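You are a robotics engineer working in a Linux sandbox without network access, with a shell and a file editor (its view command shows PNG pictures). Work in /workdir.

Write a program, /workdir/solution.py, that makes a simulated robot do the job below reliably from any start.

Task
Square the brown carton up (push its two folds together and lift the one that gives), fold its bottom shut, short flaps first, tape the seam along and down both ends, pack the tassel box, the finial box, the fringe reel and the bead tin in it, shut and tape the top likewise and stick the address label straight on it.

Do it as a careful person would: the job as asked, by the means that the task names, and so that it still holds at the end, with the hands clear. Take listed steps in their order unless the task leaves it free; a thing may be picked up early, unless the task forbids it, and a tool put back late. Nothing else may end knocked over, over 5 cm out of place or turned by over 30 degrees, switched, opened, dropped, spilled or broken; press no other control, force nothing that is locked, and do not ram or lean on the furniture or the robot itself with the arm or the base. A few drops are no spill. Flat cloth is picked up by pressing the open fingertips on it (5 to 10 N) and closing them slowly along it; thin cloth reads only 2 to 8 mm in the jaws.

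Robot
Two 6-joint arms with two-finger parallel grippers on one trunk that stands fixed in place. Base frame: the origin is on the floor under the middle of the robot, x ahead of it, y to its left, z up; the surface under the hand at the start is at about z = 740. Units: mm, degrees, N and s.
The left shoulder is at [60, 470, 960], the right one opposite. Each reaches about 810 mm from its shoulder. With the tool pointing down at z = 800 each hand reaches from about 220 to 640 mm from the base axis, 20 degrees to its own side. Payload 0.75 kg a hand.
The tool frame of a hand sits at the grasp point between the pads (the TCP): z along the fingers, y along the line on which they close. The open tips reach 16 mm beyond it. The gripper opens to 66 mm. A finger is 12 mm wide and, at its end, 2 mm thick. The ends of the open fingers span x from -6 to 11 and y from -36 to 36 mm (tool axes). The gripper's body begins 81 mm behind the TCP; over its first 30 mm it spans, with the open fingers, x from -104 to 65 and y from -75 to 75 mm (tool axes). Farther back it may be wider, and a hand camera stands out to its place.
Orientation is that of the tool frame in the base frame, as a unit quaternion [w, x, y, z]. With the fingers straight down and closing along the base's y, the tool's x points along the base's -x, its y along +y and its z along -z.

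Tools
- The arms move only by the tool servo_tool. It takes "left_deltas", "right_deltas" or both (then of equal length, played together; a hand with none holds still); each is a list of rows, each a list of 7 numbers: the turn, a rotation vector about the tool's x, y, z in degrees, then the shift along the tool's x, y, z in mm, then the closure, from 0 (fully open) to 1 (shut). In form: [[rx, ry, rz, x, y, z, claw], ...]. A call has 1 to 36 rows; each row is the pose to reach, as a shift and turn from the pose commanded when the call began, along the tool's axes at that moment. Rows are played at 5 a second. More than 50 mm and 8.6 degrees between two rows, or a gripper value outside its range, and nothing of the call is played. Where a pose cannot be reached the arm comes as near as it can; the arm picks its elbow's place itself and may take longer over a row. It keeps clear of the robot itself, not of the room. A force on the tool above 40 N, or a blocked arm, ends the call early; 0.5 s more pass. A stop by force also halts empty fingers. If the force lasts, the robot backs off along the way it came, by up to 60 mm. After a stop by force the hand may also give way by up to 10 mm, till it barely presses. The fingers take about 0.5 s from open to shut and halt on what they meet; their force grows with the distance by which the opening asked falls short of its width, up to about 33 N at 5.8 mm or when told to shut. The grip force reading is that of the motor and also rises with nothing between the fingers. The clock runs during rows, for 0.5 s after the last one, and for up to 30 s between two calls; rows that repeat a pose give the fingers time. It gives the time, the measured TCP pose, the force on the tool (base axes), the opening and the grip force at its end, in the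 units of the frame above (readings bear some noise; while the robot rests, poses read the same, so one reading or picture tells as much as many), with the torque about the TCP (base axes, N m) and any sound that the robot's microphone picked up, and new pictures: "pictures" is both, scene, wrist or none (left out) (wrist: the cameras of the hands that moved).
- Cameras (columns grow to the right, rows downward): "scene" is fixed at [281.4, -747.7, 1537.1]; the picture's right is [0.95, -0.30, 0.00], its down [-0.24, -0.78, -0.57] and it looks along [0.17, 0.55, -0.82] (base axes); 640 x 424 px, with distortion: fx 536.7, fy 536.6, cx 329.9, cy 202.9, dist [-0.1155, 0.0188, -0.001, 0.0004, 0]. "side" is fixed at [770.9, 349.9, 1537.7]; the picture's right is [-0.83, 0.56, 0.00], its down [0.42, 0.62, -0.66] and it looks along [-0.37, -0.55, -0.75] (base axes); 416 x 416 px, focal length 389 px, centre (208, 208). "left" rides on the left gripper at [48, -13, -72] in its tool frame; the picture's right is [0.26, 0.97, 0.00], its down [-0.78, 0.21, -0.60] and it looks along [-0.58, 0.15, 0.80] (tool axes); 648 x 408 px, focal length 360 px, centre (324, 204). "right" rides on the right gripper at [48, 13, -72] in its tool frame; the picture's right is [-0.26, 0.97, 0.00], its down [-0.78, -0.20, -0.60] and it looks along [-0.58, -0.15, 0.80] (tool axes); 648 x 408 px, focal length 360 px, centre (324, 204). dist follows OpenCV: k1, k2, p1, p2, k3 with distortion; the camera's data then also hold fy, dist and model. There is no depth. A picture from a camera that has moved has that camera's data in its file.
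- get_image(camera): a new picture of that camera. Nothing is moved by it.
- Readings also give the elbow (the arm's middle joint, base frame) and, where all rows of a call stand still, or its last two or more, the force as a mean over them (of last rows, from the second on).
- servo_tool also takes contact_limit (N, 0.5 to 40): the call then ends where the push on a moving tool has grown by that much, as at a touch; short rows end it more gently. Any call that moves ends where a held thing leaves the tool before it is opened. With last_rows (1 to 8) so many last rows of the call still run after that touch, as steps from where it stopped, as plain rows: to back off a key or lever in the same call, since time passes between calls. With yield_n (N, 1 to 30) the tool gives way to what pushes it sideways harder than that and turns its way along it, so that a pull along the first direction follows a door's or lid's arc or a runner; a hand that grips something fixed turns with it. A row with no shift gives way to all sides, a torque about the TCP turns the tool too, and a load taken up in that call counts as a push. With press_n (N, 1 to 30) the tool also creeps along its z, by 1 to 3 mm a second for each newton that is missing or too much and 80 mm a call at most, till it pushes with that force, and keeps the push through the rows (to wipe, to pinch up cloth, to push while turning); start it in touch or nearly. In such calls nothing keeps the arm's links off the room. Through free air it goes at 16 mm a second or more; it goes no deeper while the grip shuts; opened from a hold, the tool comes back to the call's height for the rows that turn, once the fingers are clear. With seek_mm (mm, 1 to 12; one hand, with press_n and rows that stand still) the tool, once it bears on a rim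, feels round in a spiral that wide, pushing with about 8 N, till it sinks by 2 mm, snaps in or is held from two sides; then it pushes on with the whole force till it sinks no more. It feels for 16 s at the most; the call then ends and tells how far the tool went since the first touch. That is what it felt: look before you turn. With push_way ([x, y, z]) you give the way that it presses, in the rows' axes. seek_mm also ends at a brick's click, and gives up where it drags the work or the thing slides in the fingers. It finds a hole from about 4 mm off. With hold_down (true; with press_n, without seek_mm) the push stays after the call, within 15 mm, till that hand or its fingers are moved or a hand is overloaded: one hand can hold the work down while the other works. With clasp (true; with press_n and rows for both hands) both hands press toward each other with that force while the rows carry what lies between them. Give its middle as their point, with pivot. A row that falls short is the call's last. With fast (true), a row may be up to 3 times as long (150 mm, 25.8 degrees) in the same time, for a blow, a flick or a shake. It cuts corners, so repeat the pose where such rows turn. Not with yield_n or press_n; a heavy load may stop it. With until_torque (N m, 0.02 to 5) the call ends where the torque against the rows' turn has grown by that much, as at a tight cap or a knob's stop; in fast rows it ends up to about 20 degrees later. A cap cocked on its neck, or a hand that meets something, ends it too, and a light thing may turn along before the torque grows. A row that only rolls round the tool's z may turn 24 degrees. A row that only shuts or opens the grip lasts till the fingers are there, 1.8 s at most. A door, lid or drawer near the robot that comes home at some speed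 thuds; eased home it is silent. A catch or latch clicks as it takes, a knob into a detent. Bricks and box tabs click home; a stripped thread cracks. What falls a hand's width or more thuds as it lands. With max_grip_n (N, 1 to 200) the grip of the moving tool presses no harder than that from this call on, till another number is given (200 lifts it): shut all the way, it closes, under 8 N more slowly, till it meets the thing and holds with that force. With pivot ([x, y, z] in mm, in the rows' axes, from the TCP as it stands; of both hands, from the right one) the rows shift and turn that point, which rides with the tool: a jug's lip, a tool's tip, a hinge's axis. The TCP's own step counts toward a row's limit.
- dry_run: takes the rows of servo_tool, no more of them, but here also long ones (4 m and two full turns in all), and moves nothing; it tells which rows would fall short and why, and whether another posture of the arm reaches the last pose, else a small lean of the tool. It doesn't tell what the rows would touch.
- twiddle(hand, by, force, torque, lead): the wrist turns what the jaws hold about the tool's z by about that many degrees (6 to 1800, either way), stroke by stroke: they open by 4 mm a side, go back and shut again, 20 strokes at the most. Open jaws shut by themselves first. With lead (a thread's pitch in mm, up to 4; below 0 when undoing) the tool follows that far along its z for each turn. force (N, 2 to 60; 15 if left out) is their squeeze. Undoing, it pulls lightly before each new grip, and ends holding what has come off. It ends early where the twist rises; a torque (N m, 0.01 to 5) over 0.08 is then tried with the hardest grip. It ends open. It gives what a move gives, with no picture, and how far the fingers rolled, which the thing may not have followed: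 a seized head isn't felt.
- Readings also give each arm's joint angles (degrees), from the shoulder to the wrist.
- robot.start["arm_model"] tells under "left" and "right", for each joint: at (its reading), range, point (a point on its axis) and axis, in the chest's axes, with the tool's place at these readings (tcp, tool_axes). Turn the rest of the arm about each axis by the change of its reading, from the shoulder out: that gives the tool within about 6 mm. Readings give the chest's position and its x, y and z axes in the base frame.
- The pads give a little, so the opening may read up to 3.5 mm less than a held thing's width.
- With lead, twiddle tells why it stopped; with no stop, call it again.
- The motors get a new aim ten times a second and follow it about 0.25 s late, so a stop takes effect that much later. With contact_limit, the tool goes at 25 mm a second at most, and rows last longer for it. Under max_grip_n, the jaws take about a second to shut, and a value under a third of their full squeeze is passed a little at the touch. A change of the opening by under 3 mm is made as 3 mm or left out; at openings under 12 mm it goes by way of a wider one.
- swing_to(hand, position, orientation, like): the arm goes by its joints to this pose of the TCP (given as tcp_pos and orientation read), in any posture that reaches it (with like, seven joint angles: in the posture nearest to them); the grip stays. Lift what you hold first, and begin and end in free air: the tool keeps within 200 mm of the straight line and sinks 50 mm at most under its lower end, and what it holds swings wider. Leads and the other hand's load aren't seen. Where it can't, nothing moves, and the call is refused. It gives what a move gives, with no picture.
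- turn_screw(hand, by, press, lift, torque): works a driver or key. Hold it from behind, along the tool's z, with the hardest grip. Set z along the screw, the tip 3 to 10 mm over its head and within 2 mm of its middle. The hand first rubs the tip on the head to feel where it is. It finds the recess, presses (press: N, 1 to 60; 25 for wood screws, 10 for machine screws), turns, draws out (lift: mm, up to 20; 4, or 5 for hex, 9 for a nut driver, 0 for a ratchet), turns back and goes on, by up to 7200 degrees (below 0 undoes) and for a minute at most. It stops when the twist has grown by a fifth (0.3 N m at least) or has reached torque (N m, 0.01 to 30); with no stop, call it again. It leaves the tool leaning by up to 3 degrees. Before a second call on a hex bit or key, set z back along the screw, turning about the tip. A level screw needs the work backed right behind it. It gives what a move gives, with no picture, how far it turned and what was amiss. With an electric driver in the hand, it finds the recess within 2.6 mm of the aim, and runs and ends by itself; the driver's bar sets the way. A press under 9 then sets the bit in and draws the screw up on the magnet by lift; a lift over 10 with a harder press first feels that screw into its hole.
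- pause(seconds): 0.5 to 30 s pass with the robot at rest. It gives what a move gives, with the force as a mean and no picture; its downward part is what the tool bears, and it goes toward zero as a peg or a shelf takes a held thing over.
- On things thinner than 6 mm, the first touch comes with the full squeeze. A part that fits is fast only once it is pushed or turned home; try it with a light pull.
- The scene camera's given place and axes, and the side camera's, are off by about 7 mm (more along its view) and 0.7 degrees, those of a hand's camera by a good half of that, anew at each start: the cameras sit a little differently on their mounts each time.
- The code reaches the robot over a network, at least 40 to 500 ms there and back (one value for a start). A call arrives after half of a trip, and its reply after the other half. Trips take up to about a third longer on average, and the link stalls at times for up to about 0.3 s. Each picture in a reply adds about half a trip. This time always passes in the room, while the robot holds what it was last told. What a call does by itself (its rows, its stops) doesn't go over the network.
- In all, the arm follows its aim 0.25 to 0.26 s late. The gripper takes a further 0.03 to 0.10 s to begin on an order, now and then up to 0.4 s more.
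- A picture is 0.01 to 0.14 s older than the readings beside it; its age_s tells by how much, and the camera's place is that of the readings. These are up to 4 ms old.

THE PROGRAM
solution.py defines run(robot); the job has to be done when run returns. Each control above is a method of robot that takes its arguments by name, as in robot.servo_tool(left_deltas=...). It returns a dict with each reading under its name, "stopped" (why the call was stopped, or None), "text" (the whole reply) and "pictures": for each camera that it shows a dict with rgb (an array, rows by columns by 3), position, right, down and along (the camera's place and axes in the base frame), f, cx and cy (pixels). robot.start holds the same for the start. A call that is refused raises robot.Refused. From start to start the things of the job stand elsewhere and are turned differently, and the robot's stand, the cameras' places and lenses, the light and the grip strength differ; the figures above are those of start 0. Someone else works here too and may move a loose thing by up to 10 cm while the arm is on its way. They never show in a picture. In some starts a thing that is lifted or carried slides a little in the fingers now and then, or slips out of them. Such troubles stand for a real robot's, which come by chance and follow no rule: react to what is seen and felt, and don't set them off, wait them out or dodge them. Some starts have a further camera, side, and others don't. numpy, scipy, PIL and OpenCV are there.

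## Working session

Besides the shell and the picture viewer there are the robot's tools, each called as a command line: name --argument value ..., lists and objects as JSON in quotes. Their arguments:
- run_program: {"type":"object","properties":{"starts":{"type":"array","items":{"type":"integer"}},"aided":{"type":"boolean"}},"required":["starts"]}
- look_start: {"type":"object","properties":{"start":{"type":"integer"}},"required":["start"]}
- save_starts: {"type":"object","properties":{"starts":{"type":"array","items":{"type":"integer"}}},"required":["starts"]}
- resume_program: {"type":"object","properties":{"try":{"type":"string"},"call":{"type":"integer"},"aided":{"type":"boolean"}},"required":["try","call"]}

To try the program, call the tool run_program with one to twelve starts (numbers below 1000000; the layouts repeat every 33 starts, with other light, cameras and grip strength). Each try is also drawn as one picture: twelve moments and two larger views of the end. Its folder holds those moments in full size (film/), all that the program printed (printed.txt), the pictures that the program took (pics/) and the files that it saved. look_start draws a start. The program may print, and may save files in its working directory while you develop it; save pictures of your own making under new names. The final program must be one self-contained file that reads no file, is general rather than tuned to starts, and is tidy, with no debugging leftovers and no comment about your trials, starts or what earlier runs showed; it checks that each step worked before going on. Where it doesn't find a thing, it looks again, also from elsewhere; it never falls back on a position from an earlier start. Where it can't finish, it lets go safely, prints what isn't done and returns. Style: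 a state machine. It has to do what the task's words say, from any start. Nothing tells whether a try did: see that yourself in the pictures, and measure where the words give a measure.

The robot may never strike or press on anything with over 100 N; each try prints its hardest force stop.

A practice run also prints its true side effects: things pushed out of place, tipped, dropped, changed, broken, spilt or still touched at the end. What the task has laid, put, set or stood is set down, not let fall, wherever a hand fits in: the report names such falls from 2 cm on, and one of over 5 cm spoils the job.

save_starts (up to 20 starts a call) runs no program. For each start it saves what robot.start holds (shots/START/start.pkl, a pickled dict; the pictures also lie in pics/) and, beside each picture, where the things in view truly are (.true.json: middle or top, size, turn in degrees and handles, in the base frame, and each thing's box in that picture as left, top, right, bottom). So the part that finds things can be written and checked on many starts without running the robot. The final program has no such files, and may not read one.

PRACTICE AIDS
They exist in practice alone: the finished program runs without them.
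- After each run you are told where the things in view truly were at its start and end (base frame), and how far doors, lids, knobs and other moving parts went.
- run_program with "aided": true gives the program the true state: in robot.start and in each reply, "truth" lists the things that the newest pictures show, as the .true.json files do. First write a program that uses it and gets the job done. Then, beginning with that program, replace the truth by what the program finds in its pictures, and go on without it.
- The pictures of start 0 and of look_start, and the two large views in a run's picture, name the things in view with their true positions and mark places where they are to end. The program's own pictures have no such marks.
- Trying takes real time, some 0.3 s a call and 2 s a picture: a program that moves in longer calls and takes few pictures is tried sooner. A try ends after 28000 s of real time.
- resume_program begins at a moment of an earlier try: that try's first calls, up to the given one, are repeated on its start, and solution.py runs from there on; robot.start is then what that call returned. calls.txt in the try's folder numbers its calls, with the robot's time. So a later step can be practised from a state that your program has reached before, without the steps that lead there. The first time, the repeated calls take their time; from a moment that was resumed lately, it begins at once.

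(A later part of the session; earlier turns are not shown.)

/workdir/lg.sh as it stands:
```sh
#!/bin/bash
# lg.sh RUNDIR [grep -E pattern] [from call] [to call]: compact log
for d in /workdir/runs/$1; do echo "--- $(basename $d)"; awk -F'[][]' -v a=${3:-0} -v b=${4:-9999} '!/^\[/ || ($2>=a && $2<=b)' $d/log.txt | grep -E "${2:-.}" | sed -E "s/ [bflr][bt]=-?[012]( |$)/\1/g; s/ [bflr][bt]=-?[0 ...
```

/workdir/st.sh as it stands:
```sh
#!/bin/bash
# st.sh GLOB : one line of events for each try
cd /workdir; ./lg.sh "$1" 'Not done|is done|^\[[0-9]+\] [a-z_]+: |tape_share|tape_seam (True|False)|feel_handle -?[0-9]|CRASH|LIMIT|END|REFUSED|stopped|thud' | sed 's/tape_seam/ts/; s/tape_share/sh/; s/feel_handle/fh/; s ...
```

```bash
cd /workdir && ls runs | tail -15 && wc src/*.py
```

```text
070_start21
070_start4
070_start6
070_start7
070_start8
071_start15
071_start16
071_start17
071_start19
071_start2
071_start20
071_start22
071_start4
071_start7
071_start8
   146    492   4011 src/10_geometry.py
   393   2416  19582 src/20_arms.py
   293   1892  15410 src/30_seeing.py
    82    694   4593 src/35_things.py
    79    536   3961 src/38_survey.py
    70    347   3070 src/39_scene.py
   238   1901  14087 src/40_carton.py
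   178   1303   9602 src/50_tape.py
   111    602   5033 src/60_goods.py
    76    519   4007 src/70_label.py
   118    776   6486 src/80_places.py
   418   1788  18437 src/85_job.py
  2202  13266 108279 total
```

```bash
cd /workdir && cat src/85_job.py
```

```text
# ---------------------------------------------------------------- the job

FOLD_PUSH = 17.0  # N at the first try
STARTED = 10.0  # degrees between the walls, from which a light push opens them further
SQUARED = 60.0  # degrees between the walls, from which the clasp does the rest
DROOPS = (2, 2, 4, 0)  # degrees of the gun in the fingers that each strip on a seam allows for
TRIES = 4  # at a step
MOST_TROUBLES = 12


class Job:
    """A state machine. A state acts, checks and names the next state; after a trouble it comes again."""

    def __init__(self, link):
        self.robot = Robot(link)
        self.scene = Scene(self.robot)
        self.table = self.plan = self.gun_home = self.gun_level = self.hold = self.picked_at = self.label_grip = None
        self.doubts = []  # the looks that the carton may have since it was handled
        self.shots = []  # the last pictures of it
        self.packed, self.gun_out = [], False
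        self.tries = Counter()
        self.begin("bottom")

    def begin(self, end):
        self.end = end  # of the carton, which is to be closed next
        self.short, self.rests = 0, dict.fromkeys(HANDS, 0)  # the angles of its short flaps and of each hand's long one
        self.level = False  # the short flaps are taken to lie low enough for the long ones
        self.unbroken = False  # a strip of tape has been heard to run all the way

    def run(self):
        state, troubles = self.survey, 0
        try:
            while state:
                try:
                    state = state()
                except Trouble as why:
                    print(f"{state.__name__}: {why}")
                    troubles += 1
                    if troubles > MOST_TROUBLES:
                        raise GiveUp("too much has gone wrong")
                    self.recover()
        except GiveUp as why:
            print(f"Not done: the job from the step '{state.__name__}' at the carton's {self.end} on ({why}).")
            self.withdraw()

    def attempt(self, step, most=TRIES):
        self.tries[step, self.end] += 1
        if self.tries[step, self.end] > most:
            raise GiveUp(f"cannot {step}")
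        return self.tries[step, self.end]

    def recover(self):
        """Backs both hands out of whatever they were doing."""
        robot = self.robot
        for arm in robot.arms.values():
            if not arm.held and arm.gap > arm.gap_goal + 8:
                with suppress(Trouble):
                    let_go(robot, arm, OPENING)
        with suppress(Trouble):
            robot.move({name: Way(arm.pose @ Pose((0, 0, -20))) for name, arm in robot.arms.items()}, speed=60)
        for arm in robot.arms.values():
            with suppress(Trouble):
                robot.go(arm, *(arm.hover(arm.goal, share * min(1000 - arm.pose.p[2], 200)) for share in (0.3, 0.6, 1)), speed=100)
                robot.swing(arm, arm.read)

    def withdraw(self):
        """Puts down what is held and takes the hands away."""
        self.recover()
        with suppress(Trouble):
            if self.holding():
                self.set_aside()
            if self.holding_gun():
                self.lay_gun_down()
        for arm in self.robot.arms.values():
            with suppress(Trouble):
                if not arm.held:
                    stand_by(self.robot, arm)

    # The carton

    def carton(self):
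        """The carton; the free hands look at it anew if it has been handled."""
        if self.doubts:
            robot, middle = self.robot, np.vstack(self.scene["carton"].parts()).mean(0)
            free = [arm for arm in robot.arms.values() if not arm.busy]
            self.shots = look_from(robot, **{free[0].name: carton_view(robot, free[0], middle, -50, 130, 420)}) if len(free) == 1 else []
            self.shots += look_from(robot, **{arm.name: carton_view(robot, arm, middle) for arm in free})
            if not self.scene.see("carton", self.shots, self.doubts):
                self.shots = self.scene.search("carton", self.doubts)
            self.doubts = []
        return self.scene["carton"]

    def expect(self, place, *looks):
        self.scene.note("carton", Thing(looks[0], *place[:3]))
        self.doubts = list(looks)

    def standing(self, shut=False):
        """The standing carton's look, with the long flaps shut or at rest."""
        return standing_look(self.end, self.short, *((90, 90) if shut else self.rests.values()))

    def stance(self):
        carton = self.carton()
        return stance_of(carton.look.up, *carton.values[:4])

    def is_at(self, place, within):
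        return (np.abs(self.carton().values[:3] - place) <= within).all()

    def is_shut(self):
        seam = seam_of(self.stance())
        shut = is_shut(self.shots[-1], seam)
        self.scene.see("carton", self.shots, [self.standing(shut)])
        return shut

    def bring_to(self, place, within=(14, 14, 6)):
        """Slides the standing carton to a place."""
        while not self.is_at(place, within):
            self.attempt("slide the carton", 10)
            look, start = self.carton().look, self.stance()
            self.doubts = [look]
            slide_carton(self.robot, start, stance_of(self.end, *place))
            self.expect(place, look)

    # The goods

    def holding(self):
        return self.hold is not None and self.hold.arm.held > 0 and not self.holding_gun()

    def fetch(self, name):
        def hover(place):
            self.hold = hold_for(self.robot, name, place)
            stand_by(self.robot, self.robot.other(self.hold.arm))
            self.hold.hover(place)
            return self.hold.arm

        if not self.holding():
            self.picked_at = self.scene.approach(name, hover)
            self.hold.pick(self.picked_at)

    @contextmanager
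    def carrying(self):
        """The good that is held is no thing on the table, unless it slips: then it is taken to lie under the hand."""
        name, look = self.hold.name, LOOKS[self.hold.name]
        self.scene.forget(name)
        try:
            yield
        except Slip:
            self.scene.note(name, Thing(look, *self.hold.arm.pose.p[:2], self.picked_at.yaw))
            raise

    def set_aside(self):
        """Puts the good that is held where the work leaves it alone, or back if that place is taken.

        The right hand only hands it on.
        """
        hold = self.hold
        place = on_table(*self.plan.parking(hold.name, self.picked_at.p, self.table, hold.arm))
        with self.carrying():
            if not hold.put(place):
                place = self.picked_at
                if not hold.put(place):
                    raise Trouble(f"no place for the {hold.name}")
        self.scene.note(hold.name, Thing(LOOKS[hold.name], *place.p[:2], place.yaw))
        if place is self.picked_at:
            self.scene.confirm([name for name in GOODS if name not in self.packed])

    # The tape gun

    def holding_gun(self):
        return self.robot.right.held == HANDLE_WIDTH

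    def fetch_gun(self):
        robot, scene = self.robot, self.scene
        gun = scene.approach("tape gun", lambda place: hover_over_gun(robot, place))
        self.gun_home, self.gun_out = self.gun_home or scene["tape gun"], True
        self.gun_level = feel_handle(robot, gun) * UP
        take_gun(robot, gun.shifted(self.gun_level))
        scene.forget("tape gun")

    def lay_gun_down(self):
        self.scene.forget("tape gun")
        return_gun(self.robot, self.gun_home.place.shifted(self.gun_level))
        self.scene.note("tape gun", self.gun_home)
        self.gun_out = False

    # The label

    def label_left_behind(self, shots):
        feeder = self.scene["label"]
        label = locate(shots, [feeder.look], self.scene.others("label"), feeder.values)
        return label is not None and label.place.apart(feeder.place)[0] < 20

    # The states

    def survey(self):
        self.attempt("make out the things on the table", 2)
        robot, scene = self.robot, self.scene
        for arm in robot.arms.values():
            robot.swing(arm, arm.read)
        shots = look_round(robot)
        for name, thing in calibrate(shots, list(robot.arms.values())).items():
            scene.note(name, thing)
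        for name in LOOKS:
            if name not in scene.things:
                scene.search(name)
        self.table = table_in(shots, scene.things.values())
        return self.make_room

    def make_room(self):
        """Sets aside the goods that are in the way."""
        self.carton()
        self.plan = plan = Plan(self.scene)
        plan.choose_opening()
        if not self.holding() and not plan.in_the_way():
            self.scene.confirm(GOODS)
        names = [name for name in plan.in_the_way() if self.tries[f"set the {name} aside", self.end] < TRIES]
        if not self.holding() and not names:
            return self.draw_near
        name = self.hold.name if self.holding() else names[0]
        self.attempt(f"set the {name} aside", 2 * TRIES)
        self.fetch(name)
        self.set_aside()
        return self.make_room

    def draw_near(self):
        """Draws the flat carton to where both hands can open it."""
        if self.doubts:
            return self.make_room
        carton, plan = self.carton(), self.plan
        if not plan.drag or self.tries["drag the carton", self.end] == TRIES:
            return self.square_up
        self.attempt("drag the carton")
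        self.doubts = [carton.look]
        drag_carton(self.robot, carton.values[:3], plan.drag)
        self.expect(plan.opening, lying_look(FLAT, 1))
        return self.draw_near

    def square_up(self):
        carton = self.carton()
        wall = carton.values[3]
        if wall > SQUARED:
            return self.stand_up
        if wall < STARTED:
            tries = self.attempt("make the folds give", 6)
            self.doubts = looks = [lying_look(angle, 8) for angle in (20, 4)]
            start_folds(self.robot, carton.place, max(wall, FLAT), min(FOLD_PUSH + 4 * (tries - 1), 32))
        else:
            self.attempt("square the carton up")
            self.doubts = looks = [lying_look(angle, 10) for angle in (74, 45, 20)]
            square_carton(self.robot, carton.place, wall)
        self.expect(carton.values, *looks)
        return self.square_up

    def stand_up(self):
        """The clasp also makes the carton truly square."""
        carton = self.carton()
        slant = abs(carton.values[3] - 90)
        if carton.look.up == "bottom" and slant < 10 and self.is_at(STANDING_PLACE, (25, 25, 12)):
            return self.fold_short
        if carton.look.up == "side" and carton.values[3] < SQUARED:
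            return self.square_up
        self.attempt("stand the carton on its top", 6)
        start = self.stance()
        self.doubts = looks = [self.standing(), lying_look(74, 10)]
        turn_carton(self.robot, start, stance_of("bottom", *STANDING_PLACE), (0, 180), (20, -15), 25 + 55 * np.tan(np.radians(slant)))
        self.expect(STANDING_PLACE, *looks)
        return self.stand_up

    def fold_short(self):
        tries = self.attempt("fold the short flaps", 5)
        limp = self.end == "bottom" and not self.short
        if not limp:
            self.bring_to(STANDING_PLACE if self.end == "bottom" else PACKING_PLACE, (25, 25, 12))
        elif abs(self.carton().values[3] - 90) > 10 or not self.is_at(STANDING_PLACE, (25, 25, 12)):
            return self.stand_up
        place, seam = self.carton().values[:3], seam_of(self.stance())
        self.doubts = [self.standing(), *[standing_look("bottom", 0, 0, 0, 115)] * limp]
        if fold_short_flaps(self.robot, seam, limp, (0, -5, 5)[(tries - 1) % 3]):
            self.doubts[0] = standing_look(self.end, 90, 0, 0)
            if self.is_at(place, (25, 25, 12)):
                self.short, self.level = 90, True
                return self.fold_long
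        return self.fold_short

    def fold_long(self):
        if not self.level and not any(self.rests.values()):
            return self.fold_short
        self.attempt("fold the long flaps", 6)
        if self.doubts:
            self.doubts = [self.standing()]
        self.bring_to(self.plan.closing, (9, 9, 4))
        place, seam = self.carton().values[:3], seam_of(self.stance())
        self.doubts, self.level = [self.standing()], False
        fold_long_flaps(self.robot, seam, self.rests)
        self.expect(place + FOLD_DRIFT, self.standing(shut=True), self.standing())
        return self.tape

    def tape(self):
        """The left hand holds the long flaps down till the tape does."""
        if not self.robot.left.busy:
            return self.put_gun_back
        self.attempt("get at the seam", 7)
        if not self.is_shut():
            raise Trouble("the long flaps are not shut")
        seam, rack = seam_of(self.stance()), np.clip(0.8 * (90 - self.carton().values[3]), -3, 3)
        if None in wall_tilts(self.robot.right, seam):
            raise Trouble("the seam is out of the gun's reach")
        self.doubts = [self.standing(shut=True), self.standing()]
        self.fetch_gun()
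        droop = DROOPS[self.attempt("tape the seam", len(DROOPS)) - 1]
        self.unbroken |= tape_seam(self.robot, seam, rack, droop)
        return self.put_gun_back

    def put_gun_back(self):
        if self.gun_out:
            self.attempt("put the tape gun back", 6)
            stand_by(self.robot, self.robot.left)
            if not self.holding_gun():
                self.fetch_gun()
            self.lay_gun_down()
        self.doubts = [self.standing(shut=True), self.standing()]
        return self.check_tape

    def check_tape(self):
        """The strip has to show all the way; unless it was also heard to run unbroken, more of them are laid."""
        if not self.is_shut():
            return self.fold_long
        robot, seam, strips = self.robot, seam_of(self.stance()), self.tries["tape the seam", self.end]
        share = tape_share(self.shots + look_from(robot, right=carton_view(robot, robot.right, seam((-60, 0, 0)), 90, 280, 220)), seam)
        whole = share > 0.92 if self.unbroken else share == 1 and strips > 2
        if whole or strips >= len(DROOPS):
            if not whole:
                print(f"Not done: the tape on the carton's {self.end} is not whole.")
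            return self.turn_over if self.end == "bottom" else self.peel_label
        self.bring_to(self.plan.closing + FOLD_DRIFT, (12, 12, 4))
        hold_down(robot, seam_of(self.stance()))
        self.doubts = [self.standing(shut=True)]
        return self.tape

    def turn_over(self):
        """The carton's outline is much the same whichever side is up, so the tape has to tell."""
        def tape_seen(look):
            return self.scene.see("carton", self.shots, [look]) and tape_share(self.shots, pose_of(self.stance()) @ BOTTOM_SEAM)

        place, looks = self.plan.turning, [standing_look("top", 0, 0, 0), lying_look(90, 2, 90), self.standing(shut=True)]
        if self.doubts:
            self.carton()
            self.scene.see("carton", self.shots, [max(looks, key=lambda look: min(tape_seen(look), 0.5))])
        if self.carton().look.up == "top":
            self.begin("top")
            return self.pack
        self.attempt("turn the carton over")
        if self.carton().look.up == "bottom":
            self.bring_to(place, (20, 20, 6))
        start, self.doubts = self.stance(), looks
        turn_carton(self.robot, start, stance_of("top", *place), range(-30, 31, 10), (0, 25))
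        self.expect(place, *looks)
        return self.turn_over

    def pack(self):
        for name in GOODS:
            if name not in self.packed:
                self.attempt(f"pack the {name}", 5)
                if self.holding() and not self.is_at(PACKING_PLACE, (15, 15, 8)):
                    self.set_aside()
                self.bring_to(PACKING_PLACE, (15, 15, 8))
                stance = self.stance()
                self.fetch(name)
                if not self.hold.fit_to_stow:
                    self.set_aside()
                    return self.pack
                self.doubts = [self.standing()]
                with self.carrying():
                    stow(self.robot, name, stance)
                self.packed.append(name)
                return self.pack
        return self.fold_short

    def peel_label(self):
        robot, scene, self.hold = self.robot, self.scene, None
        spot = seam_of(self.stance()) @ LABEL_SPOT
        label = scene.approach("label", lambda place: hover_over_label(robot, place)).shifted(LABEL[2] * UP)
        self.label_grip, ease = label_grip(robot, label, spot)
        aside = self.plan.closing - (0, 50, 0)
        if ease < 9 and self.carton().values[1] > aside[1] + 20 and self.plan.clearance(zones_at(aside, *CLOSING_ZONES)) > 5:
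            self.bring_to(aside)
            return self.peel_label
        self.attempt("peel the label off")
        take_label(robot, label, self.label_grip)
        return self.lay_label

    def lay_label(self):
        self.attempt("stick the label on")
        spot = seam_of(self.stance()) @ LABEL_SPOT
        shot, held = show_label(self.robot, spot, self.label_grip)
        if not held and self.label_left_behind([shot]):
            self.robot.left.empty()
            return self.peel_label
        self.doubts = [self.standing(shut=True)]
        stick_label(self.robot, spot, self.label_grip)
        return self.check_label

    def check_label(self):
        robot, spot = self.robot, seam_of(self.stance()) @ LABEL_SPOT
        self.attempt("find the label")
        expected = (*spot.p[:2], spot.yaw)
        label = locate(self.shots, [sheet_look(spot.p[2])], (), expected)
        label = label or locate(look_from(robot, left=overview(robot, robot.left, spot.p)), [sheet_look(spot.p[2])], (), expected)
        if label and np.linalg.norm(label.values[:2] - spot.p[:2]) < 60:
            askew = abs(wrap(label.values[2] - spot.yaw, 90))
            print("The job is done." if askew < 5 else f"Not done: the label is {askew:.0f} degrees askew.")
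            return None
        if self.label_left_behind(look_from(robot, left=overview(robot, robot.left, self.scene["label"].values))):
            return self.peel_label
        raise GiveUp("the label is neither on the carton nor on its feeder")


def run(robot):
    Job(robot).run()
```

```bash
cd /workdir && cat src/50_tape.py && ./st.sh '071_*'
```

```text
# ---------------------------------------------------------------- the tape gun
# The gun's frame, as it lies on its side: x to the nose, z up.

ROLLER = vec(141.5, -50.5, 0)
ROLLER_RADIUS = 12.0
GUN_WEIGHT = 4.5
GUN_HEIGHT = 29.0  # of its frame over the table
WALL_PRESS = 6.0  # N, with which the tape takes on a wall
GUN_BALLS = np.array([(35, 10, 0, 56), (100, -25, 0, 36), (140, -50, 0, 26), (-90, -17, 0, 18), (-138, -17, 0, 18)])
HANDLE_HOLD, HANDLE_LEAN = (-39, -17, -17.5), 48.0  # the hand's body is then just over the handle, and stops the nose from drooping
HANDLE_WIDTH, HANDLE_TOP = 22.0, 20.5  # the second is z of fingertips that rest on it
GUN_GRIP = tip_at(HANDLE_HOLD, aim(0, HANDLE_LEAN, 180))  # the hand's pose in the gun's frame
WALL_RUN, LEG = LENGTH / 2 + CARD + ROLLER_RADIUS, -50.0  # x of the roller on an end wall, and z at the strip's ends


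def gun_joints(arm, gun):
    """The joint angles for taking the gun, with the wrist bent the way that taping needs."""
    for twist in sorted(range(-12, 13, 2), key=abs):
        tracks = arm.postures([gun.shifted(GUN_HEIGHT * UP) @ tip_at(HANDLE_HOLD, aim(twist, HANDLE_LEAN, 180))])
        q = max((track[0] for track in tracks), key=lambda q: q[4])
        if q[4] > 15 and arm.room(q) > 2:
            return q
    raise Trouble("the tape gun is out of reach")


def hover_over_gun(robot, gun):
    arm = robot.right
    q = gun_joints(arm, gun)
    robot.reach({"right": Way(arm.hover(q, 200), OPENING)})
    robot.go(arm, arm.hover(q, 130), arm.hover(q, 75), speed=120)
    return arm


def feel_handle(robot, gun):
    """Lowers the right fingertips onto the gun's handle; gives by how much it lies higher than it seems to."""
    arm = robot.right
    resting = arm.true_pose(gun_joints(arm, gun)).shifted((HANDLE_TOP - HANDLE_HOLD[2]) * UP)
    robot.go(arm, Way(resting.shifted(25 * UP), 14), speed=50)
    bearing = []
    for height in range(12, -16, -3):
        robot.move({"right": Way(resting.shifted(height * UP))}, {"rows": 1}, speed=30)
        bearing.append(arm.lag[2] + arm.force[2] / 3)
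        if bearing[-1] > bearing[0] + 3.5:
            higher = arm.pose.p[2] - resting.p[2]
            robot.go(arm, resting.shifted(25 * UP), speed=50)
            robot.set_gap(arm, OPENING)
            return higher
    raise Trouble("the tape gun's handle is not to be felt")


def lower_to(robot, arm, pose):
    """Sinks to a pose in two steps, and makes up in the second for what the first fell short."""
    robot.move({arm.name: Way(pose.shifted(8 * UP))}, {"rows": 1}, speed=50)
    robot.move({arm.name: Way(pose.shifted(-np.clip(arm.lag[2], -3, 3) * UP))}, {"rows": 1}, speed=30)


def take_gun(robot, gun):
    """Takes the gun from under the right hand."""
    arm = robot.right
    q = gun_joints(arm, gun)
    lower_to(robot, arm, arm.true_pose(q))
    robot.move({"right": Way(gap=20), "rows": 6}, {"right": Way(gap=0)}, {"rows": 4})
    if abs(arm.gap - HANDLE_WIDTH) > 5:
        let_go(robot, arm, OPENING)
        raise Trouble("the tape gun is not in the fingers")
    in_hand = GUN_GRIP.inverse()
    arm.held, arm.load, arm.point = HANDLE_WIDTH, (GUN_WEIGHT, in_hand((10, 0, 0))), in_hand(ROLLER)
    arm.carried = np.column_stack([in_hand(GUN_BALLS[:, :3]), GUN_BALLS[:, 3]])
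    robot.go(arm, *(arm.hover(q, height) for height in (25, 60, 120, 250)), speed=120)


def roller_way(seam, grip, x, z, tilt, normal=0.0, press=0.0, pull=0.0, skew=0.0):
    """The roller's axis at x, z from the middle of the shut face, the handle `tilt` over the way it goes."""
    c, s = cos_sin(tilt)
    axes = rot_z(skew) @ np.array([[-c, -s, 0], [0, 0, 1], [-s, c, 0]])
    gun = Pose(vec(x, 0, z + CARD / 2) - axes @ ROLLER, axes)
    c, s = cos_sin(normal)
    return Way(seam @ gun @ grip, push=seam.R @ (press * vec(c, 0, -s) + pull * vec(s, 0, c)))


def wall_tilts(arm, seam):
    """The gun's tilts at the upper edges of both end walls, as square to them as the arm reaches; None if it does not."""
    def reached(x, z, tilts):
        for tilt in tilts:
            if max(arm.room(track[0]) for track in arm.postures([roller_way(seam, GUN_GRIP, x, z, tilt).pose])) > 9:
                return tilt
        return None

    return reached(-WALL_RUN, 8, range(144, 131, -3)), reached(WALL_RUN + 10, -4, range(18, 31, 3))


def steady_way(seam, height, push=0.0, brace=0.0):
    """The left fingertips on the far long flap, out of the gun's way."""
    return Way(seam @ tip_at((75, -62, height + 7), aim(125, 48)), gap=20, push=seam.R @ vec(brace, 0, -push))


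def tape_seam(robot, seam, rack, droop):
    """One strip: up the right end, along the seam and down the left end, where lifting the gun cuts it.

    Tells whether the tape was heard to unwind on each face, and not to tear between them. The roller has to lie flat,
    so it allows for the angle by which the end walls are racked and for that by which the gun may droop.
    The gun twists in the fingers unless it pushes lengthwise, so it is turned in the air at each edge.
    """
    def roller(x, z, tilt, *push):
        return roller_way(seam, grip, x, z, tilt, *push, skew=rack * (abs(tilt - 84) > 30))

    def on_wall(side, z, tilt):
        return roller(side * (WALL_RUN - yielded[side]), z, tilt, 90 + 90 * side, WALL_PRESS)

    def follow(side):
        """The grip and the carton give way, which would take the push off the roller."""
        yielded[side] = np.clip(yielded[side] - side * right.lag @ along - 2, -3, 10)

    left, right, along, yielded = robot.left, robot.right, seam.R[:, 0], {-1: 0, 1: 0}
    grip = Pose(HANDLE_HOLD, rot_y(-droop)) @ Pose(-vec(*HANDLE_HOLD)) @ GUN_GRIP
    wall, top, (first, last) = WALL_RUN, ROLLER_RADIUS, wall_tilts(right, seam)
    low, end = min(first - 4, 132), max(last + 2, 28)
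    robot.travel(right=[roller(-155, 70, 100), roller(-wall, LEG, low), roller(0, top, 80), roller(wall, LEG, end)])
    robot.go(right, roller(-162, 0, low - 10), roller(-150, LEG, low))
    holding, _ = left.pose((0, 0, TIP)), robot.sounds()
    robot.move({"right": roller(-wall, LEG, low)}, {"right": on_wall(-1, LEG, low), "rows": 4}, speed=30)
    follow(-1)
    robot.move({"right": on_wall(-1, LEG, low), "rows": 3}, {"right": on_wall(-1, -34, low + (first - low) / 3)}, speed=30)
    begun = robot.sounds()[-1:] == ["rip"]
    robot.go(right, on_wall(-1, 0, first), speed=30)
    robot.go(right, roller(-126, 14, first, 0, 2.5), roller(-116, 26, first - 6), speed=30)
    seam = seam.shifted(along * 0.6 * np.clip((left.pose((0, 0, TIP)) - holding) @ along, -12, 12))
    robot.go(right, roller(-112, 27, 84), roller(-111, 23, 84))
    robot.move({"right": roller(-111, top, 84, 90, 6), "rows": 5}, {"rows": 2},
               {"right": roller(-10, top, 80, 90, 6, 0.5)}, speed=40)
    longer = (seam.inverse() @ right.pose @ grip.inverse())(ROLLER)[2] - top - CARD / 2
    grip = grip.shifted(vec(-np.clip(longer, -6, 6), 0, 0))
    robot.go(left, hold_way(seam, 30, ASTRIDE), steady_way(seam, 30), steady_way(seam, 0), speed=100)
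    robot.move({"left": steady_way(seam, 0, 22), "rows": 3}, {"right": roller(110, top, 78, 90, 7, 0.5)},
               {"right": roller(128, 9, 78, 90, 7, 0.5)}, {"right": roller(146, 6, 78)}, speed=40)
    robot.go(right, roller(146, -4, last))
    robot.move({"right": roller(wall, -4, last), "rows": 2},
               {"right": on_wall(1, -4, last), "left": steady_way(seam, 0, 22, 2), "rows": 5}, {"rows": 1}, speed=30)
    follow(1)
    robot.move({"right": on_wall(1, -4, last), "rows": 2}, {"right": on_wall(1, -12, last + 1)}, speed=30)
    across = robot.sounds()
    follow(1)
    robot.go(right, on_wall(1, -34, end - (end - last) / 3), speed=30)
    down = robot.sounds()
    follow(1)
    robot.move({"right": on_wall(1, LEG, end)}, {"rows": 2}, speed=30)
    further = robot.sounds()
    robot.move({"right": roller(148, LEG + 5, end + 4), "left": steady_way(seam, 0, 10), "rows": 3},
               {"right": roller(164, -20, 45)}, {"right": roller(162, 45, 55)}, {"right": roller(90, 110, 70)},
               {"right": roller(-20, 140, 85), "left": steady_way(seam, 80)}, speed=120)
    return begun and across.count("rip") > 4 and "rip" in down + further and "snap" not in across + down


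def return_gun(robot, gun):
    arm = robot.right
    q = gun_joints(arm, gun)
    robot.reach({"right": Way(arm.hover(q, 250))})
    robot.go(arm, *(arm.hover(q, height) for height in (120, 60, 25)), speed=120)
    lower_to(robot, arm, arm.true_pose(q))
    let_go(robot, arm, OPENING)
    robot.go(arm, *(arm.hover(q, height) for height in (25, 60, 120, 200)), speed=120)


def tape_share(shots, seam):
    """Of the spots along the seam and down its ends that face a camera, the share where the strip shows, redder than the card."""
    def redness(shot, point, offsets):
        red, green, _ = np.median(shot.colours(shot.project(seam(vec(*point) + np.outer(offsets, (0, 1, 0))))), axis=0)
        return np.log((red + 0.01) / (green + 0.01))

    def shows(shot, point):
        strip = min(redness(shot, point, side * np.arange(3, 10)) for side in (-1, 1))
        return strip > redness(shot, point, np.r_[-58:-42, 42:58]) + 0.035

    spots = [((x, 0, CARD), UP) for x in range(-110, 111, 10)]
    spots += [((side * (LENGTH / 2 + CARD), 0, -down), vec(side, 0, 0)) for side in (-1, 1) for down in (15, 25, 35)]
    votes = [[shows(shot, point) for shot in shots if unit(seam.inverse()(shot.camera().p) - point) @ normal > 0.28]
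             for point, normal in spots]
    return sum(map(any, votes)) / max(sum(map(bool, votes)), 1)

071_start15;40 ! put stopped in row 7 left hand: the held thing left the tool; ;40 make_room: the left hand has lost what it held;182 fh -1.33;204 ts False;217 sh 0.68;237 fh -1.39;259 ts True;272 sh 1.0;292 sh 1.0;292 sh 0.13;411 fh -1.28;433 ts True;445 sh 1.0;473 The job is done.;473 END t=1082;
071_start16;153 fh -1.86;175 ts True;188 sh 1.0;208 sh 1.0;208 sh 0.13;327 fh -1.96;349 ts True;361 sh 1.0;389 The job is done.;389 END t=827;
071_start17;132 fh -1.19;154 ts True;166 sh 1.0;186 sh 1.0;186 sh 0.06;304 fh -1.53;326 ts False;338 sh 0.72;357 fh -1.21;379 ts True;391 sh 1.0;419 The job is done.;419 END t=895;
071_start19;129 fh 4.85;151 ts True;164 sh 1.0;184 sh 1.0;300 fh 4.19;322 ts False;334 sh 0.89;351 fh 5.06;373 ts True;385 sh 1.0;413 The job is done.;413 END t=879;
071_start2;152 fh -2.07;174 ts True;186 sh 1.0;206 sh 1.0;206 sh 0.10;324 fh -2.27;346 ts True;358 sh 1.0;386 The job is done.;386 END t=837;
071_start20;144 fh -1.89;166 ts True;179 sh 1.0;199 sh 1.0;199 sh 0.31;320 fh -1.76;342 ts True;354 sh 1.0;382 The job is done.;382 END t=942;
071_start22;199 fh -2.30;221 ts True;234 sh 1.0;254 sh 1.0;254 sh 0.24;373 fh -2.75;395 ts True;408 sh 1.0;446 The job is done.;446 END t=884;
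071_start4;163 fh -3.99;185 ts True;197 sh 1.0;217 sh 1.0;217 sh 0.17;248 ! pick stopped in row 3 left hand: the held thing left the tool; ;248 pack: the left hand has lost what it held;351 fh -3.67;373 ts True;385 sh 1.0;413 The job is done.;413 END t=844;
071_start7;143 fh -1.96;147 ! take_gun stopped in row 6 right hand: the held thing left the tool; ;147 tape: the right hand has lost what it held;168 fh -1.80;221 fh -2.31;243 ts False;256 sh 0.89;276 fh -2.17;298 ts False;311 sh 0.93;331 fh -2.13;353 ts True;366 sh 1.0;386 sh 1.0;386 sh 0.06;509 fh -2.16;531 ts True;544 sh 1.0;570 The job is done.;570 END t=1234;
071_start8;163 fh -3.16;185 ts True;198 sh 1.0;218 sh 1.0;218 sh 0.17;337 fh -2.90;359 ts True;371 sh 1.0;399 The job is done.;399 END t=1007;
```

```bash
cd /workdir && ls runs/071_start15 runs/071_start15/film | head -50; cat runs/071_start15/printed.txt | head -30; ls runs/071_start15/*.txt
```

```text
runs/071_start15:
calls.txt
ck.txt
ck0.pkl
ck104.pkl
ck112.pkl
ck124.pkl
ck127.pkl
ck132.pkl
ck135.pkl
ck144.pkl
ck165.pkl
ck204.pkl
ck211.pkl
ck219.pkl
ck23.pkl
ck259.pkl
ck266.pkl
ck272.pkl
ck289.pkl
ck292.pkl
ck311.pkl
ck326.pkl
ck34.pkl
ck341.pkl
ck356.pkl
ck368.pkl
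ck391.pkl
ck433.pkl
ck440.pkl
ck445.pkl
ck456.pkl
ck46.pkl
ck468.pkl
ck60.pkl
ck70.pkl
ck76.pkl
ck81.pkl
ck90.pkl
ck95.pkl
film
film.png
log.txt
moves.pkl
pics
printed.txt
solution.py
truth0.pkl

runs/071_start15/film:
runs/071_start15/calls.txt
runs/071_start15/ck.txt
runs/071_start15/log.txt
runs/071_start15/printed.txt
```

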